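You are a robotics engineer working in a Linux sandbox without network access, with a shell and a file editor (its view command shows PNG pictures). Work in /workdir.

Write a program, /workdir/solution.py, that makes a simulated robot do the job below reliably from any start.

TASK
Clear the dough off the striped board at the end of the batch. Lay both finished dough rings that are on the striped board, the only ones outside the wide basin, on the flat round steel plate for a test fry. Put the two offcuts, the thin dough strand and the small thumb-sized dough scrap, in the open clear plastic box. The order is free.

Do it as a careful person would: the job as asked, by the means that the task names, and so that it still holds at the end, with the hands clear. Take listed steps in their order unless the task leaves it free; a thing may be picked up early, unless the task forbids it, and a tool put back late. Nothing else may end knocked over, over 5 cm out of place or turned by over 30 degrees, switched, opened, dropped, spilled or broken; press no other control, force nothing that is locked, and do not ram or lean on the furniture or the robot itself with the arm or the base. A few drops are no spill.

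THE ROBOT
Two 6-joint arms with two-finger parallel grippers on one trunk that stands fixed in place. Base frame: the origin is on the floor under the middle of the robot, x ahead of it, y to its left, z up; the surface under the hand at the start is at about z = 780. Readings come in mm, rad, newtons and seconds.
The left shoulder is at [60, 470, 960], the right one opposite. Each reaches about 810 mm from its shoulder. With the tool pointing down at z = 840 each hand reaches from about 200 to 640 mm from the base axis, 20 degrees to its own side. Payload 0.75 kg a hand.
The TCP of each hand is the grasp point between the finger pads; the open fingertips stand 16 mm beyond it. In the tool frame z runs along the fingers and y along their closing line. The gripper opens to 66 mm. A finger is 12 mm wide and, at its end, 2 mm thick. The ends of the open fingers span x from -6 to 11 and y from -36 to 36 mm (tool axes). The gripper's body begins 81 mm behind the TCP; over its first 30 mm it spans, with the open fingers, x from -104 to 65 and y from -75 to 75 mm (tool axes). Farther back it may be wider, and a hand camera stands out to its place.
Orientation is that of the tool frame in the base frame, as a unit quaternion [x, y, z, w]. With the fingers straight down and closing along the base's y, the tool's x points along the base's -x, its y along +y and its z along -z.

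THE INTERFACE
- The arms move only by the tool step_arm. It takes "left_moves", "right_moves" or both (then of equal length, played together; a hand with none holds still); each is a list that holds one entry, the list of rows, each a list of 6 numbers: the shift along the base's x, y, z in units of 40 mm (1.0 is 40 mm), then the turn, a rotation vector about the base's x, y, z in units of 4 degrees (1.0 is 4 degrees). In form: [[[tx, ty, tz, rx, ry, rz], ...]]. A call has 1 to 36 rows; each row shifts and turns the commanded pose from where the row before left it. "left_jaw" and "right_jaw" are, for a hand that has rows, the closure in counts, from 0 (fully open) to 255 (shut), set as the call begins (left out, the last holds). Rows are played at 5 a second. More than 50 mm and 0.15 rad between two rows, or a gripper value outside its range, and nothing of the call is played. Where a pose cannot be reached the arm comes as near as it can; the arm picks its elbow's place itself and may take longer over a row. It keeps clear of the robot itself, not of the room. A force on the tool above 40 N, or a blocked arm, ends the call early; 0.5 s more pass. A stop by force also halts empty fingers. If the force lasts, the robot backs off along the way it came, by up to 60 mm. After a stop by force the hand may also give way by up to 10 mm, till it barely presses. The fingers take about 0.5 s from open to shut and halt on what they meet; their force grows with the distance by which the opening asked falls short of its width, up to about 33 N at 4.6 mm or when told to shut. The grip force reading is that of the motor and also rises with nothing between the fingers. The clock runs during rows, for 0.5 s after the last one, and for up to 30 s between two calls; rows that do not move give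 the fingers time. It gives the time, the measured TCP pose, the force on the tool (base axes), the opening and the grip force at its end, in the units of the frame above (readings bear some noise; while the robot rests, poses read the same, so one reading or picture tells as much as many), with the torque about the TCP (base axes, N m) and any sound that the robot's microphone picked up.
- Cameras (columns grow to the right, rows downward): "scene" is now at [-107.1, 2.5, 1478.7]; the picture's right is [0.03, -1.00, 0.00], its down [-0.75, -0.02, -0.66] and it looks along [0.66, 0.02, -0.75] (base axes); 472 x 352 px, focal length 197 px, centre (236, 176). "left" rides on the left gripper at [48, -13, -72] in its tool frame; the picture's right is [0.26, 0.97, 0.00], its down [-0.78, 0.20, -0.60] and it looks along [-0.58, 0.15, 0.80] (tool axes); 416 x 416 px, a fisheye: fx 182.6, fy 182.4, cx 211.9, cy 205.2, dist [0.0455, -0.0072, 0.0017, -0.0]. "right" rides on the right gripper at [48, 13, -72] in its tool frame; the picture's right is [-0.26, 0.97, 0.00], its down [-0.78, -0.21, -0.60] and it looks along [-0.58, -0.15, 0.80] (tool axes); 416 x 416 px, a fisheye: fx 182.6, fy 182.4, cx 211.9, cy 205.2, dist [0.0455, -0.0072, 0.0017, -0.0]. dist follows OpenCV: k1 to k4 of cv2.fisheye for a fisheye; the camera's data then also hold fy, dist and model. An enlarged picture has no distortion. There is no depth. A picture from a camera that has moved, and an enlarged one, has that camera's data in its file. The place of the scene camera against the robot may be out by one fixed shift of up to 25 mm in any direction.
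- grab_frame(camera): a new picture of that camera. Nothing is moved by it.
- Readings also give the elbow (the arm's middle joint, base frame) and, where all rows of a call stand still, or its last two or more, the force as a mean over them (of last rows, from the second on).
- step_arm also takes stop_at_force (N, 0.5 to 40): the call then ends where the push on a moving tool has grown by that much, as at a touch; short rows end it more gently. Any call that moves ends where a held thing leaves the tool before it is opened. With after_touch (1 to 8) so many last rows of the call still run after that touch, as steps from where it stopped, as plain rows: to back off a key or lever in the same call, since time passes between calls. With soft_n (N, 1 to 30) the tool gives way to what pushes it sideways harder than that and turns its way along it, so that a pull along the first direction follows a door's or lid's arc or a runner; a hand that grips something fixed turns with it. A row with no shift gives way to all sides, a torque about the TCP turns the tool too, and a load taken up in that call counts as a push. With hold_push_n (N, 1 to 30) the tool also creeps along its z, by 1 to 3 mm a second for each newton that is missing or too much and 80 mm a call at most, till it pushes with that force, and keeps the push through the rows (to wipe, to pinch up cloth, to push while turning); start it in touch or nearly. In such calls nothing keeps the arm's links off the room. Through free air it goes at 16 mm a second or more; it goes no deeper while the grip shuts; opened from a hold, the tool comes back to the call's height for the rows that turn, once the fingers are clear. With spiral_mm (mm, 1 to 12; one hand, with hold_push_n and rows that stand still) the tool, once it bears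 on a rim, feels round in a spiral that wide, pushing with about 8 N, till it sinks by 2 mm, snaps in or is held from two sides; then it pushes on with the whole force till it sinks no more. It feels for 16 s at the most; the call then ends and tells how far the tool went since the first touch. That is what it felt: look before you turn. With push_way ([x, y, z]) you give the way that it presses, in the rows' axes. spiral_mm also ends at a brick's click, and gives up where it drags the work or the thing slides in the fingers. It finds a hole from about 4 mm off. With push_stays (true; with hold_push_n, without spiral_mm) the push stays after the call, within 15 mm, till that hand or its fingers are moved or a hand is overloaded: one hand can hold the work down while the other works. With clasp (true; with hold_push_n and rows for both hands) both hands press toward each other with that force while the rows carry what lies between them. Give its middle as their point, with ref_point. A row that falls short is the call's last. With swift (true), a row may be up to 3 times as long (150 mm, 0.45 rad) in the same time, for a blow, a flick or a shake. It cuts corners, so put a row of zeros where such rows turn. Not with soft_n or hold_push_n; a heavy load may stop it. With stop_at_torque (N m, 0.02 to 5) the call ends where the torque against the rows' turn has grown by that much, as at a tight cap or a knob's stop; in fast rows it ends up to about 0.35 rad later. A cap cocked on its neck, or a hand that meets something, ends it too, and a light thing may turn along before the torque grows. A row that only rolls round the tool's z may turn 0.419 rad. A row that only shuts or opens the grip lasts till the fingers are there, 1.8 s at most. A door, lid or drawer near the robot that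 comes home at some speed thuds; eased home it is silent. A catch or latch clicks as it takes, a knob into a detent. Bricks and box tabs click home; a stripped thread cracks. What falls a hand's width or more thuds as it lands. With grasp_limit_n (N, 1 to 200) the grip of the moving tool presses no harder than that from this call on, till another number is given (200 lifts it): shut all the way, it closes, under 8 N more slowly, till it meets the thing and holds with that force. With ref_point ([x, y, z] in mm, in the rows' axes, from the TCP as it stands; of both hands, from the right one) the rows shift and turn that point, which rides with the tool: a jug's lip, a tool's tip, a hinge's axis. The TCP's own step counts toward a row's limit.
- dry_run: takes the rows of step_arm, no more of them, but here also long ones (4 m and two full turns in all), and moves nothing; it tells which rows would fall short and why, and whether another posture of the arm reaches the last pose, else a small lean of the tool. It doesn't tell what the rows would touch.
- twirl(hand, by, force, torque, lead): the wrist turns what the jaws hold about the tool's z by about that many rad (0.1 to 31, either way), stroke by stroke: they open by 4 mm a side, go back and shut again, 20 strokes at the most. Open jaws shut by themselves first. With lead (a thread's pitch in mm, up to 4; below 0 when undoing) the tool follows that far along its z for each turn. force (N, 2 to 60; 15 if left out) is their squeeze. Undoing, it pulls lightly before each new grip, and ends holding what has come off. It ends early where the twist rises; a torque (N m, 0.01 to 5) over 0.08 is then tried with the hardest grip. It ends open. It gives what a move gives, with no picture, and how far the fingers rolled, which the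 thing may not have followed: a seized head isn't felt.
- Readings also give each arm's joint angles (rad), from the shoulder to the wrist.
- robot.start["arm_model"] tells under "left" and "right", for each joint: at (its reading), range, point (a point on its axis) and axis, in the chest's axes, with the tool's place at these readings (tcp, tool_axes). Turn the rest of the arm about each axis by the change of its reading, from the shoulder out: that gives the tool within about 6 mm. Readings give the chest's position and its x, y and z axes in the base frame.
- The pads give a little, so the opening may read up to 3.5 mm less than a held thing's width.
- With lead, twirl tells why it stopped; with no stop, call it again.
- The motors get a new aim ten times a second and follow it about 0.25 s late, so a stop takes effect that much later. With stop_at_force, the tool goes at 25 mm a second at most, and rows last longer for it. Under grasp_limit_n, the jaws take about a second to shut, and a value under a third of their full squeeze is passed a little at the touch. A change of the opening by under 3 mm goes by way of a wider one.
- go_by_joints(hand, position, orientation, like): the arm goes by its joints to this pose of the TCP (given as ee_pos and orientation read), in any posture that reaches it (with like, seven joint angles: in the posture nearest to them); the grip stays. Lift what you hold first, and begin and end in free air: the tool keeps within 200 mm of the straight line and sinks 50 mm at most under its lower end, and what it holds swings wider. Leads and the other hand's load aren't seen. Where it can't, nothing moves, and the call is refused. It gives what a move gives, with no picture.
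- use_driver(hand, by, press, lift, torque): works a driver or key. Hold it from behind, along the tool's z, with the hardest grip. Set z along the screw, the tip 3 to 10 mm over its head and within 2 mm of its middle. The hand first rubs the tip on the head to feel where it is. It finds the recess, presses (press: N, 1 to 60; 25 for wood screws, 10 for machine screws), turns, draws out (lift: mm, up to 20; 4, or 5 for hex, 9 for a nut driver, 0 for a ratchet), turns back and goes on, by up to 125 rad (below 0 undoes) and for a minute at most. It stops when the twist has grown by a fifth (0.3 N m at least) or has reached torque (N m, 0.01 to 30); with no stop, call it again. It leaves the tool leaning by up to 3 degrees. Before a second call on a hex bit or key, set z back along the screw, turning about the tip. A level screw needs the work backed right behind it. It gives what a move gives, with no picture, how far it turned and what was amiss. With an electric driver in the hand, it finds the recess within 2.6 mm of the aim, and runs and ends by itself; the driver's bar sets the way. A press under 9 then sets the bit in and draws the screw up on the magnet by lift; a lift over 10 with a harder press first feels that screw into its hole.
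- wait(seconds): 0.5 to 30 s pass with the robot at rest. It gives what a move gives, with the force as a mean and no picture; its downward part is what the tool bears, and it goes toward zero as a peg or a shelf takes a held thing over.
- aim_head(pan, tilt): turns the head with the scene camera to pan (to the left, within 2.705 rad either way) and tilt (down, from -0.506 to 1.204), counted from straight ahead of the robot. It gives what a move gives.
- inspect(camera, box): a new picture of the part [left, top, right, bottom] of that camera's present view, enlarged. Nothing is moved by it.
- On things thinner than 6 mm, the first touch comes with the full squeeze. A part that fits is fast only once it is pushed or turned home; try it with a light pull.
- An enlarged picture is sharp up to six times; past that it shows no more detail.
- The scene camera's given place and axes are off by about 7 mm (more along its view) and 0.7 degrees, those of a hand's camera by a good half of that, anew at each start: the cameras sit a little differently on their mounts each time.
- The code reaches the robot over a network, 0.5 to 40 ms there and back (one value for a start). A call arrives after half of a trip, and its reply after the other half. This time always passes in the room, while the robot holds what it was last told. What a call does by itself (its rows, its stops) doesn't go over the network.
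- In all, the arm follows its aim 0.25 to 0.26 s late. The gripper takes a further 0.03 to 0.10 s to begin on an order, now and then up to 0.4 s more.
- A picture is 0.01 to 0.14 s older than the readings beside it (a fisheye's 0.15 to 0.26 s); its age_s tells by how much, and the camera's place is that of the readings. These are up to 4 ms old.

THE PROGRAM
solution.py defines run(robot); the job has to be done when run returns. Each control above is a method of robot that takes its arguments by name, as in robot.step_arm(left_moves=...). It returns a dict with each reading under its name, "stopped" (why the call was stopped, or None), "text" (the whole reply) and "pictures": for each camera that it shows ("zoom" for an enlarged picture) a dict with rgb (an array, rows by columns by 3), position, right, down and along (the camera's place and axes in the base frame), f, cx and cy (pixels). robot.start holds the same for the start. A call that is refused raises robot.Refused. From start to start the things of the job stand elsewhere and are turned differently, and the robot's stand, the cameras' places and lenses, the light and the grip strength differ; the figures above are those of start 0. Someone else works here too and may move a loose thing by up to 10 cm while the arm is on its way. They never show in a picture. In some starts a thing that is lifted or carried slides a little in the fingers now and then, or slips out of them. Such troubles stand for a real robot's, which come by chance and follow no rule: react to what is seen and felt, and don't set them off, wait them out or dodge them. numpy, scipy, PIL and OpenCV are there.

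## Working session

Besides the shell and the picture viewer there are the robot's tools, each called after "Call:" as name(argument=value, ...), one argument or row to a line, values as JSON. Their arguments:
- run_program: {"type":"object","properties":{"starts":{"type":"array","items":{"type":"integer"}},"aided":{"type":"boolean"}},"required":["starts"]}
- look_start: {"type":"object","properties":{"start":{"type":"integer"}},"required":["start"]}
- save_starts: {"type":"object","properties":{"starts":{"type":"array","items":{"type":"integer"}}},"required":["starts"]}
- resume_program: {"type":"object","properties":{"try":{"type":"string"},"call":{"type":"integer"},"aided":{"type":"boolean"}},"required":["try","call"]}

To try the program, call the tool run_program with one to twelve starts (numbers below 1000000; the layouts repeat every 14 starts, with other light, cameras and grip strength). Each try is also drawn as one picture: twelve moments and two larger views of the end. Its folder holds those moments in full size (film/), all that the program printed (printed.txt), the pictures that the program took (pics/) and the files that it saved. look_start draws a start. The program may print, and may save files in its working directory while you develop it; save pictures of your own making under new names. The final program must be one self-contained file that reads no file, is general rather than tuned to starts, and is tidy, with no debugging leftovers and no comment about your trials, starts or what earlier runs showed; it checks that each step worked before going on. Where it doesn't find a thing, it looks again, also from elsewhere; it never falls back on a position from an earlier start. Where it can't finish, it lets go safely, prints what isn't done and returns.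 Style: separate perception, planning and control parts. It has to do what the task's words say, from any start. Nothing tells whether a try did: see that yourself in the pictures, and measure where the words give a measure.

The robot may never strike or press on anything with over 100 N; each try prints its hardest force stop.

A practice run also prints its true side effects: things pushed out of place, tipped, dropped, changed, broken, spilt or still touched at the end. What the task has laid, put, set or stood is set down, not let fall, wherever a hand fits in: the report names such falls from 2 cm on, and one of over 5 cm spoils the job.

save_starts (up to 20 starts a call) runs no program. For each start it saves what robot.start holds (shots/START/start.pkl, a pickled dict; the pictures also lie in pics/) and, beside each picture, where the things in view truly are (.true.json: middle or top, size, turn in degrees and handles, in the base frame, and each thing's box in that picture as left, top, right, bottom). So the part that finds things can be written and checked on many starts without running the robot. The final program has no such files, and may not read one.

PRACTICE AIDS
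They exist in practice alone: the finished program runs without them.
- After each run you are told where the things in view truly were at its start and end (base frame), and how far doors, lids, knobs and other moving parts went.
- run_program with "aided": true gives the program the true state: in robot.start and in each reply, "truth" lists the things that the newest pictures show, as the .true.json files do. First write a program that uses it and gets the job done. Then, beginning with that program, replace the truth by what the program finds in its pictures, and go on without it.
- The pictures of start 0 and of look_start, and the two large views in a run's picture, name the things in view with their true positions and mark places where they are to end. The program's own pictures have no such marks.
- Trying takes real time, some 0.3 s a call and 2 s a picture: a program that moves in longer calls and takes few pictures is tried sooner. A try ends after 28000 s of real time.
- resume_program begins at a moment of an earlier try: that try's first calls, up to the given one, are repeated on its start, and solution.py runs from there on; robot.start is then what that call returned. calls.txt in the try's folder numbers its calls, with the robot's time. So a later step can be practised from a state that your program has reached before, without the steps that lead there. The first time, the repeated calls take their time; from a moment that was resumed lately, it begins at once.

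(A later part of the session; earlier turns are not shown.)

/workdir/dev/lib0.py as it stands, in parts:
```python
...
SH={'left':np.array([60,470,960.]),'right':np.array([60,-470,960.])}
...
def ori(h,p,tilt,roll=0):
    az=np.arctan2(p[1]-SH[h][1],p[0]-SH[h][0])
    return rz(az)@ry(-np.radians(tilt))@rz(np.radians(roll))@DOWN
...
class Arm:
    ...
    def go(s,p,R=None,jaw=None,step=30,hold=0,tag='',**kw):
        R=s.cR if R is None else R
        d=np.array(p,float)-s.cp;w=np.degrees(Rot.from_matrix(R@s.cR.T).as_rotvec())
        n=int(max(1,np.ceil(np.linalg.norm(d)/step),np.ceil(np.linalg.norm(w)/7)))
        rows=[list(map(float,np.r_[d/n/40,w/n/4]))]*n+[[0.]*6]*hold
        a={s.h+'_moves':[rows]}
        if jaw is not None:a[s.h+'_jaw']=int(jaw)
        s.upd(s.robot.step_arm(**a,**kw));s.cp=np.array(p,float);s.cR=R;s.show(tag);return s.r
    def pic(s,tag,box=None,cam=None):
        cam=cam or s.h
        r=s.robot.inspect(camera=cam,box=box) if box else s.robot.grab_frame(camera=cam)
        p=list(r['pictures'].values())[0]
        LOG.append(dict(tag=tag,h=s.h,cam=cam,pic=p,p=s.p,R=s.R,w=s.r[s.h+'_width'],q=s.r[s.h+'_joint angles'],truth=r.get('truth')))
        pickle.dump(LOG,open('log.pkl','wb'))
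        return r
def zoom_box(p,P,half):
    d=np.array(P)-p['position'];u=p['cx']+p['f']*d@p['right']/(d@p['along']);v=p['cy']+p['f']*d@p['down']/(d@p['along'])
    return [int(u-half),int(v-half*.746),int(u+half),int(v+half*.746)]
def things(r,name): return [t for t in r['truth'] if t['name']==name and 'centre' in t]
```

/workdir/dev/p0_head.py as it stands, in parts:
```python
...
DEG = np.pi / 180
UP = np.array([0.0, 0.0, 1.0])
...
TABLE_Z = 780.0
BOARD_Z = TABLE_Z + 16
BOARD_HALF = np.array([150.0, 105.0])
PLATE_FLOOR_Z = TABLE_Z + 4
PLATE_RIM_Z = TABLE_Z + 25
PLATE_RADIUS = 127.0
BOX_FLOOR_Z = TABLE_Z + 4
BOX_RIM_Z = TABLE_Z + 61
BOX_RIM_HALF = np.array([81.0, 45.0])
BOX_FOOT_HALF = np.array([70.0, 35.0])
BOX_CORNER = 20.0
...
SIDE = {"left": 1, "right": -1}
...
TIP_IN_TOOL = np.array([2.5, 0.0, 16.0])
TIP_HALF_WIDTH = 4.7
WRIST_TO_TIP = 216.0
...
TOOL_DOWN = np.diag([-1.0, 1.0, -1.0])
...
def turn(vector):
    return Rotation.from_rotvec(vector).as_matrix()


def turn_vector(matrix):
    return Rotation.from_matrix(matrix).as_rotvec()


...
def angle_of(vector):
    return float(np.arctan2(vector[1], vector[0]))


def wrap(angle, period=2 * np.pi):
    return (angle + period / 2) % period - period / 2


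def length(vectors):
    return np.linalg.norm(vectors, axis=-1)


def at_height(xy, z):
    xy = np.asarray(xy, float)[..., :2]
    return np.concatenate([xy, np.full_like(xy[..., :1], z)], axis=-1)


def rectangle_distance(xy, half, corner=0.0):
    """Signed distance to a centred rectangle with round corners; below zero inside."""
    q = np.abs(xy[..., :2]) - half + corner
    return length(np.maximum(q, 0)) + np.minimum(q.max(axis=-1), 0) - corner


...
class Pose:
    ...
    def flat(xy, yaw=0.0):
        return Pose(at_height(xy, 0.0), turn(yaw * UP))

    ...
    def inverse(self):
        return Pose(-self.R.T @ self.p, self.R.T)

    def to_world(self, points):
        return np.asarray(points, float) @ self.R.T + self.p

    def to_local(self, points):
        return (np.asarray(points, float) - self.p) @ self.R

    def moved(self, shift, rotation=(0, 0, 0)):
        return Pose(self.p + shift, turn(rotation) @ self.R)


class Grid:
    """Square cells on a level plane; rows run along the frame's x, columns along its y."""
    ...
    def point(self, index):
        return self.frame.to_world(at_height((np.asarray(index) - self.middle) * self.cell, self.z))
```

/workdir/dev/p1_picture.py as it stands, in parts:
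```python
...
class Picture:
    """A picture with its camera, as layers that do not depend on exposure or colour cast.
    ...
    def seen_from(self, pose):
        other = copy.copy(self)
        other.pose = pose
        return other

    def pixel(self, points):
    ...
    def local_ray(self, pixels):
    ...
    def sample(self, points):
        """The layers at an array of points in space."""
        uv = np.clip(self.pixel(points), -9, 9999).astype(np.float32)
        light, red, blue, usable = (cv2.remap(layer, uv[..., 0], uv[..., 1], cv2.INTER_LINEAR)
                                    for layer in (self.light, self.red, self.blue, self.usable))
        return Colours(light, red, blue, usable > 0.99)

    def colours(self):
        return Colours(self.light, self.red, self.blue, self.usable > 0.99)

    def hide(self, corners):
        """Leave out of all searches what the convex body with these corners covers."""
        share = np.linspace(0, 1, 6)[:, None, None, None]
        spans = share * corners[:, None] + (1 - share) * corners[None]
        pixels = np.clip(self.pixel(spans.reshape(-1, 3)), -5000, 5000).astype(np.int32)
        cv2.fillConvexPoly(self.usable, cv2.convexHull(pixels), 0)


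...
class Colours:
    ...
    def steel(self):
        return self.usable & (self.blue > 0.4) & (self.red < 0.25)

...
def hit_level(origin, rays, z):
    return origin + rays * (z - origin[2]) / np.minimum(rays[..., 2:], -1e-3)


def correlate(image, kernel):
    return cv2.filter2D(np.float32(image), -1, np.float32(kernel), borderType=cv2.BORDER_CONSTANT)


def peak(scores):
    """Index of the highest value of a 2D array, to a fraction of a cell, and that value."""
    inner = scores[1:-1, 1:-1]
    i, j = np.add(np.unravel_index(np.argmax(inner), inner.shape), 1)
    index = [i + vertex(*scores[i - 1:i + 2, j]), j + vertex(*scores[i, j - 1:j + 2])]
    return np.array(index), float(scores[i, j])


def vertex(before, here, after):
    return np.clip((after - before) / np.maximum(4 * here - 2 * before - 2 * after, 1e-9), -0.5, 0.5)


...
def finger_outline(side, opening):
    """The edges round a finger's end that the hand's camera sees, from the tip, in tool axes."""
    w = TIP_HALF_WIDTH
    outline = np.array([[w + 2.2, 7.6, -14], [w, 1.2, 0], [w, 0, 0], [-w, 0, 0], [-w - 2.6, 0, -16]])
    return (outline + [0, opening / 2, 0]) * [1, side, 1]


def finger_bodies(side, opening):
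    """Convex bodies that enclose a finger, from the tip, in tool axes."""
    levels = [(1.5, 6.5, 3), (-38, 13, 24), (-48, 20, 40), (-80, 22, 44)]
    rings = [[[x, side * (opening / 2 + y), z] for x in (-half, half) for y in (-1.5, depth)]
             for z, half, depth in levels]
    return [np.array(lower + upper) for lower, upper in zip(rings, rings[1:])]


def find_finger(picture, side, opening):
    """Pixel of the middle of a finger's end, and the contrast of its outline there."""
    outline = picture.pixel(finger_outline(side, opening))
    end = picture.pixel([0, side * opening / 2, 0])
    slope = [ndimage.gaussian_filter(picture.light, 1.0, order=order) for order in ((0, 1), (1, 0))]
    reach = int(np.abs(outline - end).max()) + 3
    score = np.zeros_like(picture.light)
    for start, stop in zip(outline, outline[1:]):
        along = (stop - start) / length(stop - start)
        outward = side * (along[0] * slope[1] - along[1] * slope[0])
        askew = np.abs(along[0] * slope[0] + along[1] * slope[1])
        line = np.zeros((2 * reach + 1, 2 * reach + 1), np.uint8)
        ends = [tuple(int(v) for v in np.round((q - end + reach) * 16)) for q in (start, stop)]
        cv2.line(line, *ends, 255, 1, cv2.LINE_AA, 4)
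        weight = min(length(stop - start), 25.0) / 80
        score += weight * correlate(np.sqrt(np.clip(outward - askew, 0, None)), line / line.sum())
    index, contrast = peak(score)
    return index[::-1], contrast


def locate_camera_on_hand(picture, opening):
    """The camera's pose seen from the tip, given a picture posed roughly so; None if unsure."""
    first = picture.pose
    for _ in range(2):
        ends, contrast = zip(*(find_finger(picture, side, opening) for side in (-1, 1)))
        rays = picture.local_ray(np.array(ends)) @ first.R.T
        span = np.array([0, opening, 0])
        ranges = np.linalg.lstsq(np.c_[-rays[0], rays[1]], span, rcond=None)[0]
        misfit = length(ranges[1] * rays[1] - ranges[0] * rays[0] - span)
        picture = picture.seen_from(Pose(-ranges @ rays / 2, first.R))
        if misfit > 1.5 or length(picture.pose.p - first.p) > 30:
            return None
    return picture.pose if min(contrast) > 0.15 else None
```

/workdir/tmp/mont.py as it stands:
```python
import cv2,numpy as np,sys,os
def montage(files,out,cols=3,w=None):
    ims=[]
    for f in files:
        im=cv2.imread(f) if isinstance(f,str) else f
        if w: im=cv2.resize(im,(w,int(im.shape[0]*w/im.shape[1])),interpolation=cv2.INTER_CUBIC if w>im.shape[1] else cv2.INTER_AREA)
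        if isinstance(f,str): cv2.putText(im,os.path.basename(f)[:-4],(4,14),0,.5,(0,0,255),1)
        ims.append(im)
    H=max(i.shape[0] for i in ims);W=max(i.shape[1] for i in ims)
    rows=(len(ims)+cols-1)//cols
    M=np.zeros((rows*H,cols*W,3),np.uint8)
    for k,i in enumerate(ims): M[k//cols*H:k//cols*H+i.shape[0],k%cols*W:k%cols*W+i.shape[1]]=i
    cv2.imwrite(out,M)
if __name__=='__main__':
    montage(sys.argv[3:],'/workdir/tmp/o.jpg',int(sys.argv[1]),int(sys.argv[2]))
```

```bash
cd /workdir; python3 - <<'E'
import re
s=open('dev/p1_picture.py').read()
s=s.replace("[[w + 2.2, 7.6, -14], [w, 1.2, 0], [w, 0, 0], [-w, 0, 0], [-w - 2.6, 0, -16]]","[[w + 2.3, 8.5, -14], [w, 1.2, 0], [w, 0, 0], [-w, 0, 0], [-w - 5, 1.3, -16]]")
s=s.replace("""    slope = [ndimage.gaussian_filter(picture.light, 1.0, order=order) for order in ((0, 1), (1, 0))]
""","""    brightness = np.exp(picture.light - np.percentile(picture.light, 90))
    slope = [ndimage.gaussian_filter(brightness, 1.0, order=order) for order in ((0, 1), (1, 0))]
""").replace("min(contrast) > 0.15","min(contrast) > 0.08")
open('dev/p1_picture.py','w').write(s)
s=open('dev/p0_head.py').read().replace("TIP_HALF_WIDTH = 4.7","TIP_HALF_WIDTH = 5.1");open('dev/p0_head.py','w').write(s)
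E
cat > dev/p2_things.py <<'E'
# ---- The board ----

@dataclass
class Board:
    """The frame's x runs along the stripes; stripes lists (y, sign of the step in brightness)."""
    frame: Pose
    stripes: list = field(default_factory=list)

    def distance(self, points):
        return rectangle_distance(self.frame.to_local(at_height(points, 0)), BOARD_HALF)


def best_placement(grid, inside, around, distance, yaws, border=18.0):
    """Where a shape best covers `inside` with `around` all round it: its frame and a score to 1."""
    cells = Grid(Pose.flat([0, 0]), 210, 0, grid.cell).points
    best = (None, -np.inf)
    for yaw in yaws:
        d = distance(Pose.flat([0, 0], yaw).to_local(cells))
        core, rim = d < 0, (d > 6) & (d < 6 + border)
        index, score = peak(correlate(inside, core / core.sum()) + correlate(around, rim / rim.sum()))
        if score / 2 > best[1]:
            best = (Pose.flat(grid.point(index), yaw), score / 2)
    return best


def find_board(picture, centre, half):
    grid = Grid(Pose.flat(centre), half, BOARD_Z, 5.0)
    seen = picture.sample(grid.points)
    frame, score = best_placement(grid, seen.wood(), ~seen.wood(),
                                  lambda xy: rectangle_distance(xy, BOARD_HALF),
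                                  np.arange(0, 180, 4) * DEG)
    return Board(frame) if score > 0.7 else None


def read_stripes(picture, board):
    grid = Grid(board.frame, BOARD_HALF - [10, 5], BOARD_Z, 0.5)
    brightness = np.exp(picture.sample(grid.points).light)
    slope = np.median(ndimage.gaussian_filter(brightness, (8, 2), order=(0, 1)), axis=0)
    size = np.abs(slope)
    found, _ = find_peaks(size, height=0.25 * size.max(), distance=16)
    return [(grid.local[0, j, 1] + grid.cell * vertex(*size[j - 1:j + 2]), np.sign(slope[j]))
            for j in found]


def board_edges(picture, board, reach):
    """Edge points near the board's sides and stripes: rows of (u, v, axis, offset, mm per pixel).

    Also gives the number of places at which an edge should have been in view.
    """
    lines = [(axis, side * BOARD_HALF[axis], -side, False) for axis in (0, 1) for side in (-1, 1)]
    lines += [(1, y, sign, True) for y, sign in board.stripes]
    across = np.arange(-reach - 1, reach + 1.1, 0.5)
    found, in_view = [], 0
    for axis, offset, sign, is_stripe in lines:
        count = int((BOARD_HALF[1 - axis] - 8) / 4)
        along = np.arange(8 * count) - 4 * count + 0.5
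        local = np.stack(np.broadcast_arrays(offset + across, along[:, None]), axis=-1)
        points = board.frame.to_world(at_height(local[..., ::-1] if axis else local, BOARD_Z))
        seen = picture.sample(points)

        def grouped(values):
            return values.reshape(count, 8, *values.shape[1:]).mean(axis=1)

        points = grouped(points)
        if is_stripe:
            signal = grouped(np.exp(seen.light))
            signal /= signal.mean(axis=1, keepdims=True)
        else:
            signal = grouped(np.clip(seen.red + seen.blue, 0, 0.6))
        slope = sign * ndimage.gaussian_filter1d(signal, 2, axis=1, order=1, mode="nearest")
        i, j = np.arange(count), slope[:, 1:-1].argmax(axis=1) + 1
        pixels, step = picture.pixel(points[i, j]), picture.pixel(points[i, j + 1])
        step -= pixels
        pixels += step * vertex(slope[i, j - 1], slope[i, j], slope[i, j + 1])[:, None]
        coarseness = 0.5 / (length(step) + 1e-9)
        visible = (grouped(seen.usable).min(axis=1) > 0.99) & (coarseness < 4.5)
        in_view += visible.sum()
        rows = np.c_[pixels, np.full(count, axis), np.full(count, offset), coarseness]
        found.append(rows[visible & (slope[i, j] > 0.012)])
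    return np.concatenate(found), in_view


def align_with_board(picture, board, doubt):
    """The camera pose at which the picture matches the board, or None.

    doubt is the expected error of the picture's own pose: three shifts, then three turns.
    """
    def posed(x):
        return picture.pose.moved(*np.split(x * doubt, 2))

    def on_board(x, rays):
        camera = board.frame.inverse() @ posed(x)
        return hit_level(camera.p, rays @ camera.R.T, BOARD_Z)

    def match_area():
        seen, kernel = picture.colours(), np.ones((5, 5), np.uint8)
        wood, cloth = (cv2.morphologyEx(np.uint8(mask), cv2.MORPH_OPEN, kernel)[::5, ::5] > 0
                       for mask in (seen.wood(), seen.cloth()))
        rays = picture.local_ray(5 * np.argwhere(wood | cloth)[:, ::-1])
        sign = np.where(wood[wood | cloth], 1.0, -1.0)
        near = np.abs(rectangle_distance(on_board(np.zeros(6), rays), BOARD_HALF)) < 70
        rays, sign = rays[near], sign[near]

        def misplaced(x):
            error = np.maximum(sign * rectangle_distance(on_board(x, rays), BOARD_HALF), 0)
            return np.r_[2 * damped(error / 8), x]

        return least_squares(misplaced, np.zeros(6), max_nfev=30).x

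    def match_edges(x):
        for reach in (9, 7, 4, 3):
            edges, in_view = board_edges(picture.seen_from(posed(x)), board, reach)
            if len(edges) < 40:
                return x, 0, 0.0
            rays, axis = picture.local_ray(edges[:, :2]), edges[:, 2].astype(int)

            def errors(x):
                offsets = on_board(x, rays)[np.arange(len(edges)), axis]
                return (offsets - edges[:, 3]) / (0.3 + 0.4 * edges[:, 4])

            x = least_squares(lambda x: np.r_[damped(errors(x) * 3 / reach), x], x, max_nfev=20).x
        fitting = np.sum(np.abs(errors(x)) < 1.5)
        return x, fitting, fitting / in_view

    x, fitting, share = match_edges(np.zeros(6))
    if share < 0.9:
        x, fitting, share = max((x, fitting, share), match_edges(match_area()), key=lambda m: m[1])
    return posed(x) if fitting >= 60 and share > 0.65 else None


def damped(errors):
    """Residuals whose squares grow only slowly past one, so that outliers count little."""
    return np.sign(errors) * np.sqrt(np.log1p(errors ** 2))


# ---- The plate and the box ----

def plate_distance(plate, points):
    return length(np.asarray(points)[..., :2] - plate.p[:2]) - PLATE_RADIUS


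def box_distance(box, points, z=BOX_RIM_Z):
    """Signed distance to the outside of the box's wall at a height."""
    share = np.clip((np.asarray(z) - TABLE_Z) / (BOX_RIM_Z - TABLE_Z), 0, 1)[..., None]
    half = BOX_FOOT_HALF + share * (BOX_RIM_HALF - BOX_FOOT_HALF)
    return rectangle_distance(box.to_local(at_height(points, 0)), half, BOX_CORNER)


def find_plate(picture, centre, half):
    grid = Grid(Pose.flat(centre), half, PLATE_RIM_Z, 4.0)
    seen = picture.sample(grid.points)
    evidence = 1.0 * seen.steel() - (seen.cloth() | seen.wood() & ~seen.steel())
    unseen = 0.4 * ~seen.usable
    frame, score = best_placement(grid, evidence + unseen, unseen - evidence,
                                  lambda xy: length(xy) - PLATE_RADIUS + 3, [0.0])
    return frame if score > 0.6 else None


def box_evidence(seen):
    """Above zero where the cloth shows paled by the clear plastic, below where it is bare."""
    over_cloth = seen.usable & (np.abs(seen.red + 0.02) < 0.11) & (seen.blue < 0.55) & (seen.blue > -0.2)
    return over_cloth * np.clip((seen.blue - 0.15) / 0.08, -1, 1) - 0.5 * (seen.wood() & (seen.red > 0.2))


def find_box(picture, centre, half):
    grid = Grid(Pose.flat(centre), half, (TABLE_Z + BOX_RIM_Z) / 2 + 5, 5.0)
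    seen = picture.sample(grid.points)
    evidence = box_evidence(seen)
    unseen = 0.4 * ~seen.usable
    around = np.where(seen.wood(), 1.0, -evidence)
    frame, score = best_placement(grid, evidence + unseen, around + unseen,
                                  lambda xy: rectangle_distance(xy, BOX_RIM_HALF + 4, BOX_CORNER),
                                  np.arange(0, 180, 10) * DEG, border=25.0)
    return frame if score > 0.55 else None


def fit_box(picture, rough):
    """Refine the box's frame by its silhouette."""
    grid = Grid(rough, BOX_RIM_HALF + 75, BOX_RIM_Z, 2.0)
    evidence = box_evidence(picture.sample(grid.points))
    rays = grid.points[evidence != 0] - picture.pose.p
    evidence = evidence[evidence != 0]
    heights = np.linspace(TABLE_Z + 2, BOX_RIM_Z, 4)[:, None]
    levels = hit_level(picture.pose.p, rays[None], heights[..., None])

    def placed(x):
        return Pose.flat(rough.p[:2] + x[:2], rough.yaw + x[2] * DEG)

    def mismatch(x):
        outside = box_distance(placed(x), levels, heights).min(axis=0)
        return evidence @ np.clip(outside / 3, -1, 1)

    start = np.vstack([np.zeros(3), 8 * np.eye(3)])
    return placed(minimize(mismatch, start[0], method="Nelder-Mead",
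                           options={"initial_simplex": start, "xatol": 0.3, "fatol": 1.0}).x)


E
cat > tmp/ld.py <<'E'
import sys,glob,pickle,json,time;sys.path[:0]=['dev','tmp']
exec(''.join(open(f).read() for f in sorted(glob.glob('dev/p[0-9]_*.py'))))
np.set_printoptions(precision=1,suppress=True,linewidth=200)
from mont import montage
def truth(s,name): return [t for t in json.load(open(f'shots/{s%14}/pics/000_scene.true.json'))['things'] if t['name']==name and 'centre' in t][0]
E
cat > tmp/a.py <<'E'
exec(open('tmp/ld.py').read())
for run in sorted(glob.glob('runs/00[345]*/log.pkl')):
    L=pickle.load(open(run,'rb'));s=int(run.split('start')[1].split('/')[0])
    get=lambda t:[e for e in L if e['tag']==t]
    sc=Picture(L[0]['pic']);t0=time.time()
    b=find_board(sc,[450,0],[400,700]);z=Picture(get('board')[0]['pic'],sc.cloth)
    pose=align_with_board(z,b,np.array([15,15,15,.05*DEG,.05*DEG,4*DEG]))
    c=z.pose@pose.inverse();b=Board(Pose.flat((c@b.frame).to_world([0,0,796]),(c@b.frame).yaw));dz=pose.p[2]-z.pose.p[2]
    z.pose=z.pose.moved(dz*UP);sc.pose=z.pose;b.stripes=read_stripes(z,b)
    B=np.array(truth(s,'striped board')['centre'])-[0,3,0];off=b.frame.p[:2]-B[:2]
    pl=find_plate(sc,[400,0],[380,700]);bx=find_box(sc,[400,0],[380,700])
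    X=truth(s,'food box');eb=lambda bx: None if bx is None else np.r_[bx.p[:2]-off-X['centre'][:2],wrap(bx.yaw/DEG-X['yaw'],180)]
    out=[eb(bx)]
    for e in get('box')+[e for e in get('sgoal') if e['h']=='right']:
        out.append(eb(fit_box(Picture(e['pic'],sc.cloth).seen_from(z.pose),bx)))
    print(s,'off',off,'dz %.1f yaw %.1f'%(dz,b.frame.yaw/DEG),len(b.stripes),'plate',None if pl is None else pl.p[:2]-off-truth(s,'steel plate')['centre'][:2],'box',*out,'%.1fs'%(time.time()-t0))
    tb=Board(Pose.flat(B,np.pi/2),b.stripes)
    for h in SIDE:
        ms=[]
        for e in L:
            if e['tag'] in('ztips','zlow','zj128') and e['h']==h:
                p=Picture(e['pic']);tip=Pose(e['p'],e['R'])@Pose(TIP_IN_TOOL,np.eye(3));ms.append(locate_camera_on_hand(p.seen_from(tip.inverse()@p.pose),e['w']))
        if None in ms: print('   mount fails',h,[m is None for m in ms])
        ms=[m for m in ms if m is not None]
        if not ms: continue
        m=ms[0]
        for e in L:
            if e['h']==h and e['cam']==h and e['tag'][0]!='z' and e['tag'][0]!='j':
                p=Picture(e['pic']).seen_from(m)
                for sg in(-1,1):
                    for bd in finger_bodies(sg,e['w']): p.hide(bd)
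                tip=Pose(e['p'],e['R'])@Pose(TIP_IN_TOOL,np.eye(3));p.pose=tip@m;t0=time.time()
                pose=align_with_board(p,tb,np.array([15,15,10,4*DEG,4*DEG,4*DEG]))
                if pose is None: print('   ',h,e['tag'],None);continue
                tt=pose@m.inverse()
                if s in(1,11,0,7): print('   ',h[0],e['tag'].ljust(9),'dp',tt.p-tip.p,'drot(tool)',turn_vector(tip.R.T@tt.R)/DEG,'z %.1f'%tt.p[2],'%.2fs'%(time.time()-t0))
                if e['tag']=='goal' and h=='right': print('      handbox',eb(fit_box(p.seen_from(pose),Pose.flat(X['centre'],X['yaw']*DEG)))+np.r_[off,0])
E
python3 tmp/a.py
```

```text
1 off [ -4.5 -11.5] dz -11.3 yaw 89.7 11 plate [-1.9  1.2] box [16.7 -4.6  3. ] 0.7s
    l start     dp [1.  6.4 3. ] drot(tool) [-0.9  1.2 -0.7] z 1033.3 0.13s
    l h150r0    dp [1.  4.8 0.5] drot(tool) [-0.1  1.8 -1.1] z 944.8 0.13s
    l h150r40   dp [0.8 3.8 0.8] drot(tool) [-0.9  1.7 -0.9] z 946.4 0.14s
    l h150r-40  dp [3.1 6.  0.4] drot(tool) [ 1.1  1.2 -1.1] z 945.2 0.14s
    l h80r0     dp [1.  4.7 0.1] drot(tool) [ 0.2  1.7 -1. ] z 878.8 0.14s
    l h40r0     dp [ 0.8  4.8 -0.8] drot(tool) [ 0.1  1.7 -0.8] z 838.9 0.31s
    l touch     dp [ 0.2  4.9 -1. ] drot(tool) [ 0.8  1.6 -1. ] z 800.2 0.36s
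    r start     dp [ 2.4 -7.4  2.9] drot(tool) [0.6 0.9 2.6] z 1014.1 0.16s
    r h150r0    dp [ 2.4 -5.1  4.3] drot(tool) [-0.2  2.1  2.8] z 951.3 0.16s
    r h150r40   dp [ 2.5 -5.2  3.5] drot(tool) [-0.6  1.8  2.7] z 950.5 0.16s
    r h150r-40  dp [ 2.3 -3.8  4.3] drot(tool) [1.  1.7 2.8] z 942.4 0.16s
    r h80r0     dp [ 1.5 -4.4  3.6] drot(tool) [-0.1  1.9  2.6] z 882.3 0.16s
    r h40r0     dp [ 1.1 -3.9  3.4] drot(tool) [-0.1  1.8  2.4] z 843.2 0.36s
    r touch     dp [ 0.2 -3.8  3.1] drot(tool) [-0.3  1.8  2.3] z 798.0 0.38s
11 off [ 1.3 14. ] dz -15.4 yaw 89.7 11 plate [-3.5  1.7] box [ 6.8 -1.9 -6. ] 0.7s
    l start     dp [-4.2 -0.3  4.3] drot(tool) [ 2.   1.2 -1.2] z 1015.2 0.14s
    l h150r0    dp [1.4 6.9 4.8] drot(tool) [ 2.5  1.1 -2. ] z 947.3 0.16s
    l h150r40   dp [0.8 5.8 4.5] drot(tool) [ 0.9  2.1 -1.9] z 932.4 0.15s
    l h150r-40  dp [3.8 8.4 4.4] drot(tool) [ 3.3 -1.1 -2.1] z 946.6 0.15s
    l h80r0     dp [1.2 7.7 2.8] drot(tool) [ 2.2  0.8 -2.6] z 853.8 0.16s
    l h40r0     dp [1.7 8.  1.9] drot(tool) [ 2.   0.6 -2.6] z 836.8 0.15s
    l touch     dp [1.9 8.9 1.2] drot(tool) [ 2.2  0.5 -3.1] z 802.2 0.34s
    r start     dp [  0.  -12.6   1.8] drot(tool) [0.1 3.8 1.6] z 1011.1 0.32s
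    r h150r0    dp [ 3.5 -7.   7.5] drot(tool) [-4.1  3.7  2.1] z 955.0 0.15s
    r h150r40   dp [ 1.9 -7.1  5.9] drot(tool) [-4.8 -0.1  1.8] z 953.9 0.15s
    r h150r-40  dp [ 1.7 -6.2  5.7] drot(tool) [-0.6  4.4  1.8] z 943.8 0.15s
    r h80r0     dp [ 1.7 -7.   6.3] drot(tool) [-4.2  3.2  2.5] z 887.2 0.15s
    r h40r0     dp [ 1.1 -7.4  5.2] drot(tool) [-3.9  3.   2.8] z 845.9 0.15s
    r touch     dp [ 0.3 -7.5  4.8] drot(tool) [-4.1  3.1  3.1] z 800.7 0.16s
0 off [ -1.5 -11.1] dz -5.8 yaw 90.1 11 plate [-5.1  1.3] box [  7.9  -6.7 -10. ] [ 0.1 -2.4  0.2] [ 0.7 -3.   0. ] 1.4s
    l h70       dp [1.  1.9 2.9] drot(tool) [ 2.4 -0.9 -4.2] z 867.8 0.33s
    l h22       dp [1.4 1.6 2.7] drot(tool) [ 1.9 -1.1 -4.2] z 824.8 0.34s
    l goal      dp [  3.1 -12.8  -8.9] drot(tool) [ 0.7 -2.  -5.2] z 839.8 0.34s
    r h70       dp [0.3 2.2 0.7] drot(tool) [ 1.8 -1.6 -1.8] z 868.2 0.31s
    r h22       dp [0.2 3.  0.6] drot(tool) [ 1.6 -1.8 -2. ] z 823.3 0.32s
    r h70       dp [-0.8  3.6  0.7] drot(tool) [ 0.5 -2.1 -1.5] z 865.4 0.14s
    r h22       dp [-0.9  2.7  0.2] drot(tool) [ 0.4 -2.4 -1.7] z 819.4 0.32s
    r goal      dp [ 3.6  1.6 -4.2] drot(tool) [ 1.6 -2.6 -1.9] z 876.8 0.34s
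      handbox [ 1.2 -1.3 -3.4]
2 off [-4.8 -8.5] dz -2.6 yaw 89.7 11 plate [-1.   0.5] box [ 5.6 -1.5  6. ] [-0.1  0.8 -0.7] [ 0.6  0.5 -0.8] 1.4s
      handbox [-2.  -1.4 -0.2]
10 off [ 3.9 -3.4] dz 2.3 yaw 90.8 11 plate [-6.6 -0.5] box [16.2 -1.6  2. ] [-0.5 -1.6  1.2] [ 1.3 -1.6  2. ] 1.6s
   mount fails left [True, True]
      handbox [-28.1  -1.   -0.1]
13 off [2.4 6.3] dz 0.2 yaw 89.3 11 plate [-1.2  4.2] box [ 9.   1.2 -7. ] [-1.1  1.5 -1.3] [-0.6  1.2 -1.1] 1.1s
      handbox [-0.2 -3.4 -0.7]
5 off [-10.7  18.7] dz -0.6 yaw 89.6 11 plate [-1.2  3.3] box [ 7.6 -5.5 -1. ] [-0.4  0.2 -1.2] [ 0.  -0.5 -1.1] 1.5s
    left goal None
      handbox [ 1.9  6.1 -0.4]
7 off [14.6  4.1] dz 7.0 yaw 90.8 11 plate [-6.7 -0.4] box [ 7.9 -8.3  9. ] [ 2.4 -2.7  0.9] [ 3.3 -3.1  1.4] 1.5s
    l h70       dp [ 0.8 -0.8  0.5] drot(tool) [-1.2 -0.7  2.2] z 864.1 0.33s
    l h22       dp [ 0.2 -1.6  0.5] drot(tool) [-0.9 -0.7  2.5] z 821.7 0.29s
    l goal      dp [  2.8 -10.5  -6.6] drot(tool) [-2.5 -1.3  1.4] z 842.7 0.18s
    r h70       dp [ 0.8 -5.7  0.7] drot(tool) [-0.9  1.5 -2.9] z 868.6 0.12s
    r h22       dp [ 0.6 -6.1  0.4] drot(tool) [-0.9  1.5 -3. ] z 823.9 0.13s
    r h70       dp [ 1.7 -7.5  0.2] drot(tool) [-1.3  0.7 -3.3] z 865.3 0.13s
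    r h22       dp [ 1.9 -7.5  0.2] drot(tool) [-1.1  0.7 -3.2] z 820.6 0.29s
    r goal      dp [ 3.9  5.2 -6.1] drot(tool) [-0.1  1.  -2.7] z 880.8 0.29s
      handbox [ 1.6 13.8 -1.6]
```

```bash
cd /workdir; cat > tmp/a.py <<'E'
exec(open('tmp/ld.py').read())
ims=[]
def loc(picture,opening):
    first = picture.pose
    for _ in range(2):
        ends, contrast = zip(*(find_finger(picture, side, opening) for side in (-1, 1)))
        rays = picture.local_ray(np.array(ends)) @ first.R.T
        span = np.array([0, opening, 0])
        ranges = np.linalg.lstsq(np.c_[-rays[0], rays[1]], span, rcond=None)[0]
        misfit = (ranges[1] * rays[1] - ranges[0] * rays[0] - span)
        picture = picture.seen_from(Pose(-ranges @ rays / 2, first.R))
        if length(picture.pose.p-first.p)>40: break
    return picture.pose.p-first.p,misfit[0],ends
for run in sorted(glob.glob('runs/00[345]*/log.pkl')):
    L=pickle.load(open(run,'rb'))
    if not any(k in run for k in('start1/','start11','start10')): continue
    for h in SIDE:
      for e in L:
        if e['tag'] not in('ztips','zlow','zj128','h40r0','h80r0','j128') or e['h']!=h: continue
        p=Picture(e['pic']);tip=Pose(e['p'],e['R'])@Pose(TIP_IN_TOOL,np.eye(3));p=p.seen_from(tip.inverse()@p.pose)
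        d,mf,ends=loc(p,e['w']);print(run[5:16],h[0],e['tag'],e['w'],d,'%.2f'%mf)
        if abs(mf)>1.2 and e['tag'][0]=='z':
            im=(255*(e['pic']['rgb'][...,::-1]/255.)**.6).astype(np.uint8).copy()
            for q in ends: cv2.circle(im,tuple(int(v) for v in q),3,(0,0,255))
            ims.append(im)
montage(ims,'tmp/o.jpg',4)
E
python3 tmp/a.py
```

```text
003_start1/ l h80r0 66.1 [ 0.3 -0.1 -0.1] -0.32
003_start1/ l h40r0 66.1 [ 0.2 -0.2 -0.5] -0.49
003_start1/ l j128 32.9 [-38.1  22.7  71. ] -2.46
003_start1/ l zj128 32.9 [-0.2 -0.2  0.1] -0.13
003_start1/ l j128 32.9 [-37.6  22.6  70.8] -2.51
003_start1/ l zj128 32.9 [ 0.4 -0.1  0.3] -0.26
003_start1/ r h80r0 66.1 [ 0.5 -0.2 -2.2] 1.39
003_start1/ r h40r0 66.1 [ 0.5 -0.3 -2.3] 1.22
003_start1/ r j128 32.9 [-0.  -0.7 -0.7] 0.72
003_start1/ r zj128 32.9 [ 0.5 -0.5 -2.3] 0.74
003_start1/ r j128 32.9 [ 0.3 -0.5 -1.3] 0.76
003_start1/ r zj128 32.9 [ 0.6 -0.6 -2.2] 0.71
003_start11 l h80r0 65.9 [-1.  -3.7  4.3] -0.01
003_start11 l h40r0 65.9 [-1.  -3.7  4.2] 0.15
003_start11 l j128 33.0 [-37.8  21.6  71.9] -2.21
003_start11 l zj128 33.0 [-1.1 -3.9  5.2] 0.14
003_start11 l j128 33.0 [-37.7  21.6  71.5] -2.64
003_start11 l zj128 33.0 [-1.1 -3.7  5.1] 0.06
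003_start11 r h80r0 65.9 [-1.5 -1.   0.1] 0.37
003_start11 r h40r0 65.9 [-1.3 -0.8 -0.1] 0.03
003_start11 r j128 33.0 [-1.6 -0.9 -0.3] 0.18
003_start11 r zj128 33.0 [-1.3 -1.  -0.7] 0.00
003_start11 r j128 33.0 [-1.5 -0.8 -0.3] 0.32
003_start11 r zj128 33.0 [-1.2 -0.9 -0.7] 0.02
005_start10 l ztips 40.0 [-9.7  0.6  7.1] 0.87
005_start10 l zlow 40.0 [-7.9  1.8 14.9] 6.83
005_start10 r ztips 40.0 [-0.6 -2.9 -1.2] -0.13
005_start10 r zlow 40.0 [-0.6 -3.2 -0.8] -0.17
005_start10 r zlow 40.0 [-0.6 -2.8 -1.1] -0.01
```

View /workdir/tmp/o.jpg

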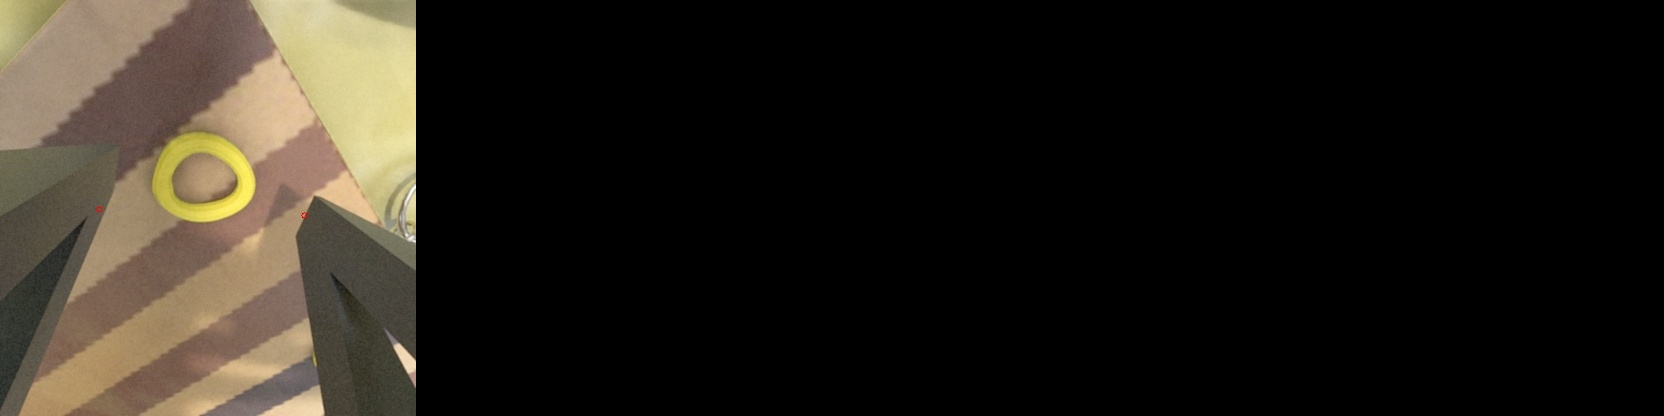

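```bash
cd /workdir; python3 - <<'E'
s=open('dev/p1_picture.py').read()
s=s.replace("min(contrast) > 0.08","min(contrast) > 0.04").replace("misfit > 1.5","misfit > 0.04 * opening")
s=s.replace("""    index, contrast = peak(score)
""","""    near = length(np.moveaxis(np.indices(score.shape), 0, -1) - end[::-1]) < 0.16 * picture.focal[0]
    index, contrast = peak(score * near)
""")
open('dev/p1_picture.py','w').write(s)
s=open('dev/p0_head.py').read().replace("[150.0, 105.0]","[149.0, 104.2]");open('dev/p0_head.py','w').write(s)
E
cat > dev/p3_dough.py <<'E'
# ---- The dough ----

@dataclass
class Table:
    board: Board
    plate: Pose
    box: Pose

    def support_under(self, picture, pixel):
        """What a thing seen at this pixel lies on, and the height of that surface."""
        if box_distance(self.box, picture.point(pixel, BOX_FLOOR_Z + 4), BOX_FLOOR_Z) < 4:
            return "box", BOX_FLOOR_Z
        if plate_distance(self.plate, picture.point(pixel, PLATE_FLOOR_Z + 4)) < -8:
            return "plate", PLATE_FLOOR_Z
        if self.board.distance(picture.point(pixel, BOARD_Z + 3)) < 1:
            return "board", BOARD_Z
        return "cloth", TABLE_Z


@dataclass
class Piece:
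    """A bit of dough: kind is ring, strand or scrap; points cover it at half its height."""
    kind: str
    points: np.ndarray
    support: str
    floor: float

    @property
    def centre(self):
        if self.kind == "ring":
            return at_height(cv2.minAreaRect(np.float32(self.points[:, :2]))[0], self.points[0, 2])
        return self.points.mean(axis=0)


def dough_mask(seen):
    hue = seen.usable & (seen.red > -0.08) & (seen.red < 0.22)
    sure = hue & (seen.blue < -0.42) & (seen.light > 4.0)
    likely = np.uint8(hue & (seen.blue < -0.27))
    labels, count = ndimage.label(cv2.morphologyEx(likely, cv2.MORPH_CLOSE, np.ones((3, 3))), np.ones((3, 3)))
    index = np.arange(count + 1)
    good = (ndimage.sum(sure, labels, index) >= 5) & (ndimage.mean(sure, labels, index) > 0.2)
    return np.where(good[labels], labels, 0)


def find_dough(picture, table):
    labels = dough_mask(picture.colours())
    pieces = []
    for label in np.unique(labels)[1:]:
        blob = labels == label
        middle = np.argwhere(blob).mean(axis=0)[::-1]
        support, floor = table.support_under(picture, middle)
        grid = Grid(Pose.flat(picture.point(middle, floor + 2)), 80, floor + 2, 1.0)
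        uv = np.float32(picture.pixel(grid.points))
        shape = cv2.remap(np.float32(blob), uv[..., 0], uv[..., 1], cv2.INTER_LINEAR) > 0.5
        kind = kind_of(shape)
        if kind:
            height = floor + (8 if kind == "scrap" else 2)
            pieces.append(Piece(kind, picture.point(uv[shape], height), support, floor))
    return pieces


def kind_of(shape):
    """The kind of dough that a top view with cells of 1 mm shows, or None."""
    if not 50 < shape.sum() < 2200:
        return None
    thickness = 2 * ndimage.distance_transform_edt(shape).max()
    extent = max(cv2.minAreaRect(np.float32(np.argwhere(shape)))[1])
    if thickness > 12:
        return "scrap" if extent < 65 else None
    return "strand" if extent > 38 else "ring" if extent > 15 else None


E
cat > tmp/a.py <<'E'
exec(open('tmp/ld.py').read())
for run in sorted(glob.glob('runs/00[45]*/log.pkl')):
    L=pickle.load(open(run,'rb'));s=int(run.split('start')[1].split('/')[0])
    B=np.array(truth(s,'striped board')['centre'])-[0,3,0];X=truth(s,'food box')
    T=Table(Board(Pose.flat(B,np.pi/2)),Pose.flat(truth(s,'steel plate')['centre']),Pose.flat(X['centre'],X['yaw']*DEG))
    for e in L:
        if e['tag'] in('area','board','h70','zlow'):
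            ps=find_dough(Picture(e['pic']),T)
            print(e['tag'][:2]+':',' '.join('%s%d'%(p.kind[:2],len(p.points))+('' if p.support=='board' else str(p.centre[:2].astype(int))) for p in ps if length(p.centre[:2]-[400,0])<330),end=' | ')
    print()
E
python3 tmp/a.py
cat dev/p[0-3]_*.py dev/lib0.py - > solution.py <<'E'
def hand_pose(p,yaw,lean): return Pose(np.array(p,float),turn(yaw*UP)@turn([0,-lean,0])@TOOL_DOWN)
TIP=Pose(TIP_IN_TOOL,np.eye(3))
def log(*a): print(*a,file=open('log.txt','a'))
class H(Arm):
    shift=np.zeros(3);rot=np.zeros(3)
    def rd(s): return Pose(s.p,s.R)@TIP
    def tip(s): return s.rd().moved(s.shift,s.rot)
    def to(s,pose,**k):
        t=pose.moved(-s.shift,-s.rot)@TIP.inverse();return s.go(t.p,t.R,**k)
    def servo(s,pose,**k):
        t=s.tip();c=(Pose(s.cp,s.cR)@TIP).moved(pose.p-t.p,turn_vector(pose.R@t.R.T))@TIP.inverse();return s.go(c.p,c.R,**k)
    def look(s,board,tag):
        p=Picture(s.pic(tag)['pictures'][s.h]).seen_from(s.m)
        for sg in(-1,1):
            for bd in finger_bodies(sg,s.r[s.h+'_width']): p.hide(bd)
        p.pose=s.tip()@s.m;pose=align_with_board(p,board,np.array([15,15,10,4*DEG,4*DEG,4*DEG]))
        if pose is not None:
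            p.pose=pose;t=pose@s.m.inverse();s.shift=t.p-s.rd().p;s.rot=turn_vector(t.R@s.rd().R.T)
        log('   look',tag,pose is not None,s.tip().p,'shift',s.shift,s.rot/DEG,'level %.1f'%(s.tip().R[2,1]/DEG))
        return p
def jaw(w): return int(np.clip(255*(1-w/66),0,255))
def run(robot):
    robot.aim_head(pan=0.0,tilt=0.9)
    L=H(robot,'left');Rr=H(robot,'right');park={}
    for a,sg in((L,1),(Rr,-1)):
        P=np.array([290,sg*320,1100.]);park[a.h]=(P,ori(a.h,P,0));a.go(*park[a.h],hold=2,jaw=100)
        p=Picture(a.pic('ztips',[140,105,290,255])['pictures']['zoom']);a.m=locate_camera_on_hand(p.seen_from(a.rd().inverse()@p.pose),a.r[a.h+'_width'])
    sd=L.pic('scene',cam='scene')['pictures']['scene'];sc=Picture(sd)
    b=find_board(sc,[450,0],[400,700]);z=Picture(L.pic('board',zoom_box(sd,at_height(b.frame.p,796),sd['f']*.25),'scene')['pictures']['zoom'],sc.cloth)
    pose=align_with_board(z,b,np.array([15,15,15,.05*DEG,.05*DEG,4*DEG]))
    c=z.pose@pose.inverse();b=Board(Pose.flat((c@b.frame).to_world([0,0,796]),(c@b.frame).yaw));dz=pose.p[2]-z.pose.p[2]
    z.pose=z.pose.moved(dz*UP);sc.pose=z.pose;b.stripes=read_stripes(z,b)
    T=Table(b,find_plate(sc,[400,0],[380,700]),fit_box(sc,find_box(sc,[400,0],[380,700])))
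    for n,pc in enumerate(find_dough(z,T)):
        a=L if pc.kind=='ring' else Rr
        az=angle_of(pc.centre-SH[a.h]);yaw=az if pc.kind=='ring' else -15*DEG if pc.kind=='strand' else 90*DEG
        lean=[t for t in np.arange(0,50)*DEG if length(hand_pose(pc.centre,yaw,t).to_world([0,0,-216])-SH[a.h])<582][0]
        w={'ring':38,'strand':24,'scrap':50}[pc.kind];log('=====',pc.kind,lean/DEG)
        tr=lambda r:log('   truth',[(t['centre'],t['top_z'],t['corners']) for t in things(r,'dough '+pc.kind) if length(np.array(t['centre'])-a.tip().p)<80])
        zb=lambda:zoom_box(sd,a.tip().p,30)
        c=pc.centre;a.to(hand_pose(at_height(c,920),yaw,lean),jaw=jaw(w));a.to(hand_pose(at_height(c,860),yaw,lean),hold=1)
        for hh in(30,14):
            p=a.look(b,'h');q=min(find_dough(p,T),key=lambda q:length(q.centre-c));c=q.centre
            if pc.kind=='strand': c=q.points[length(q.points-pc.centre)<8].mean(0)
            log('   seen',q.kind,c-pc.centre)
            a.servo(hand_pose(at_height(c,796+hh+(10 if pc.kind=='scrap' else 0)),yaw,lean),hold=1)
        for k in range(20):
            z0=a.p[2];a.go(a.cp-[0,0,3],hold=1,tag='down')
            if z0-a.p[2]<1 and a.tip().p[2]<805: break
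        a.look(b,'touch');log('   want',c)
        a.go(a.cp,jaw=255,hold=8,grasp_limit_n=[4,4,4,12][n],tag='close');tr(a.pic('closed',[140,105,290,255]))
        a.go(a.cp+[0,0,80],step=10,hold=2,tag='lift');tr(a.pic('lifted',[140,105,290,255]));tr(a.pic('lifted',zb(),'scene'))
        if a is L: g=T.plate.p+[20,-30+20*n,0];yaw=angle_of(g-SH[a.h])
        else: g=T.box.to_world([35*(pc.kind=='scrap'),0,0]);yaw=az+wrap(T.box.yaw+(45 if pc.kind=='strand' else 90)*DEG-az,np.pi)
        a.go(a.cp+[0,0,40]);a.to(hand_pose(at_height(g,915),yaw,0),step=20,tag='carry');a.to(hand_pose(at_height(g,860),yaw,0),hold=1);a.pic('above');a.servo(hand_pose(at_height(g,805),yaw,0),step=10)
        for k in range(20):
            z0=a.p[2];a.go(a.cp-[0,0,4],hold=1,tag='down')
            if z0-a.p[2]<1.5: break
        log('   tip',a.tip().p);tr(a.pic('set',zb(),'scene'))
        a.go(a.cp,jaw=jaw(a.r[a.h+'_width']+12),hold=4,tag='open');a.go(a.cp+[0,0,120],step=15,hold=1);tr(a.pic('left'))
        a.go(*park[a.h])
E
```

```text
ar: sc641 | bo: ri304 st600 sc768 ri297 | h7: sc633 | zl: sc672 st349 | h7: ri350 sc628 st528 ri356 | zl: st413 | h7: ri390 ri284 | zl: ri411 ri100 | 
ar: sc651 | bo: ri319 st528 sc753 ri316 | h7: ri175 sc669 st292 sc455 | zl: sc707 | h7: sc618 ri349 st561 | zl: st509 | h7: ri381 ri445 st439 | zl: ri385 st588 | 
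ar: sc653 | bo: ri307 st568 sc732 ri282 | h7: sc605 st430 | zl: sc684 st464 | h7: sc618 ri276 st505 ri157 | zl: st478 | h7: ri382 ri141 st596 | zl: ri370 | 
ar: sc594 | bo: ri313 st550 sc741 ri299 | h7: sc644 st333 | zl: sc726 st384 | h7: sc639 ri334 st539 ri353 | zl: st493 | h7: ri364 st398 | zl: ri329 st350 | 
ar: sc599 | bo: ri292 st488 sc719 ri281 | h7: ri272 sc626 ri153 | zl: sc639 | h7: sc626 st476 | zl: st434 | h7: ri349 ri128 | zl: ri321 ri175 | 
ar: sc562 | bo: ri328 st573 sc730 ri284 | h7: sc561 ri139 ri118 | zl: sc545 ri120 | h7: sc536 st451 | zl: st303 | h7: ri355 st327 | zl: ri328 | 
```

Call:
run_program(
  starts=[11],
  aided=true,
)

```text
start 11: the program crashed; ended at 7 s after 7 calls; force stops 0; side effects: none; picture: runs/006_start11/film.png
truly, at the start (base frame, mm): dough ring middle [560.0, 10.0, 798.0]; steel plate top [400.0, 170.0, 784.0], turned -90.0 degrees; dough ring middle [480.0, 10.0, 798.0]; dough strand middle [541.0, -140.0, 798.0]; food box middle [319.0, -33.0, 810.0], turned -174.0 degrees; dough scrap middle [498.0, -221.0, 804.0]; pail lid middle [600.0, 420.0, 1048.0], turned -90.0 degrees; pail handle middle [536.0, 502.0, 982.0], turned to -0.0 degrees (shut 0.0, open 200.0); steel plate middle [400.0, 170.0, 792.0], turned -90.0 degrees; white pail middle [600.0, 420.0, 916.0], turned -90.0 degrees; striped board middle [540.0, -107.0, 788.0], turned -90.0 degrees; hanging ring middle [537.0, 55.0, 785.0], turned to -0.4 degrees (shut -1.0, open 100.0); small steel dish middle [774.0, 300.0, 869.0], turned -90.0 degrees; small steel tin lid middle [773.0, 305.0, 846.0], turned -90.0 degrees; bottle cap middle [340.0, 700.0, 1028.0], turned -90.0 degrees; small steel tin middle [773.0, 305.0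, 815.0], turned -90.0 degrees
truly, at the end (base frame, mm): dough ring middle [560.0, 10.0, 798.0]; steel plate top [400.0, 170.0, 784.0], turned -90.0 degrees; dough ring middle [480.0, 10.0, 798.0]; dough strand middle [541.0, -140.0, 798.0]; food box middle [319.0, -33.0, 810.0], turned -174.0 degrees; dough scrap middle [498.0, -221.0, 804.0]; pail handle middle [536.0, 502.0, 982.0], turned to -0.0 degrees (shut 0.0, open 200.0); pail lid middle [600.0, 420.0, 1048.0], turned -90.0 degrees; steel plate middle [400.0, 170.0, 792.0], turned -90.0 degrees; white pail middle [600.0, 420.0, 916.0], turned -90.0 degrees; lid middle [400.0, -570.0, 798.0], turned -90.0 degrees; green water bottle middle [340.0, 700.0, 907.0], turned -90.0 degrees
truly, parts that move: pail handle turns from 0 (shut) to 200 (open) degrees: -0 at the start, -0 to -0 on the way, -0 at the end; hanging ring turns from -1 (shut) to 100 (open) degrees: -0.4 at the start, -0.4 to -0.4 on the way, -0.4 at the end
Traceback (most recent call last):
  File "solution.py", line 633, in run
    lean=[t for t in np.arange(0,50)*DEG if length(hand_pose(pc.centre,yaw,t).to_world([0,0,-216])-SH[a.h])<582][0]
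         ~~~~~~~~~~~~~~~~~~~~~~~~~~~~~~~~~~~~~~~~~~~~~~~~~~~~~~~~~~~~~~~~~~~~~~~~~~~~~~~~~~~~~~~~~~~~~~~~~~~~~~~^^^
IndexError: list index out of range
```

```bash
cd /workdir; grep -E "^(=|   |close|lift|carry|open)" runs/006_start11/log.txt | sed -E 's/cmd \[[^]]*\] //; s/rot \[[^]]*\] //' | cut -c1-200
```

```text
(no output)
```

```bash
cd /workdir; sed -i "s/enumerate(find_dough(z,T)):/enumerate(sorted([q for q in find_dough(z,T) if q.support=='board'],key=lambda q:q.kind)):/; s/\[4,4,4,12\]/[3,12,5,4]/" solution.py
```

```text
(no output)
```

Call:
run_program(
  starts=[11],
  aided=true,
)

```text
start 11: the program ran to its end; ended at 164 s after 144 calls; force stops 0; side effects: none; picture: runs/007_start11/film.png
truly, at the start (base frame, mm): dough ring middle [560.0, 10.0, 798.0]; steel plate top [400.0, 170.0, 784.0], turned -90.0 degrees; dough ring middle [480.0, 10.0, 798.0]; dough strand middle [541.0, -140.0, 798.0]; food box middle [319.0, -33.0, 810.0], turned -174.0 degrees; dough scrap middle [498.0, -221.0, 804.0]; pail lid middle [600.0, 420.0, 1048.0], turned -90.0 degrees; pail handle middle [536.0, 502.0, 982.0], turned to -0.0 degrees (shut 0.0, open 200.0); steel plate middle [400.0, 170.0, 792.0], turned -90.0 degrees; white pail middle [600.0, 420.0, 916.0], turned -90.0 degrees; striped board middle [540.0, -107.0, 788.0], turned -90.0 degrees; hanging ring middle [537.0, 55.0, 785.0], turned to -0.4 degrees (shut -1.0, open 100.0); small steel dish middle [774.0, 300.0, 869.0], turned -90.0 degrees; small steel tin lid middle [773.0, 305.0, 846.0], turned -90.0 degrees; bottle cap middle [340.0, 700.0, 1028.0], turned -90.0 degrees; small steel tin middle [773.0, 305.0, 815.0], turned -90.0 degrees
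truly, at the end (base frame, mm): dough ring middle [394.0, 142.0, 789.0]; steel plate top [400.0, 170.0, 784.0], turned -90.0 degrees; dough ring middle [410.0, 158.0, 790.0]; dough strand middle [312.0, -41.0, 787.0]; food box middle [317.0, -34.0, 810.0], turned -174.0 degrees; dough scrap middle [355.0, -39.0, 789.0]; steel plate middle [400.0, 170.0, 792.0], turned -90.0 degrees; pail handle middle [536.0, 502.0, 982.0], turned to -0.0 degrees (shut 0.0, open 200.0); pail lid middle [600.0, 420.0, 1048.0], turned -90.0 degrees; white pail middle [600.0, 420.0, 916.0], turned -90.0 degrees; green water bottle middle [340.0, 700.0, 907.0], turned -90.0 degrees; lid middle [400.0, -570.0, 798.0], turned -90.0 degrees
truly, parts that move: pail handle turns from 0 (shut) to 200 (open) degrees: -0 at the start, -0 to -0 on the way, -0 at the end; hanging ring turns from -1 (shut) to 100 (open) degrees: -0.4 at the start, -0.4 to -0.4 on the way, -0.4 at the end
```

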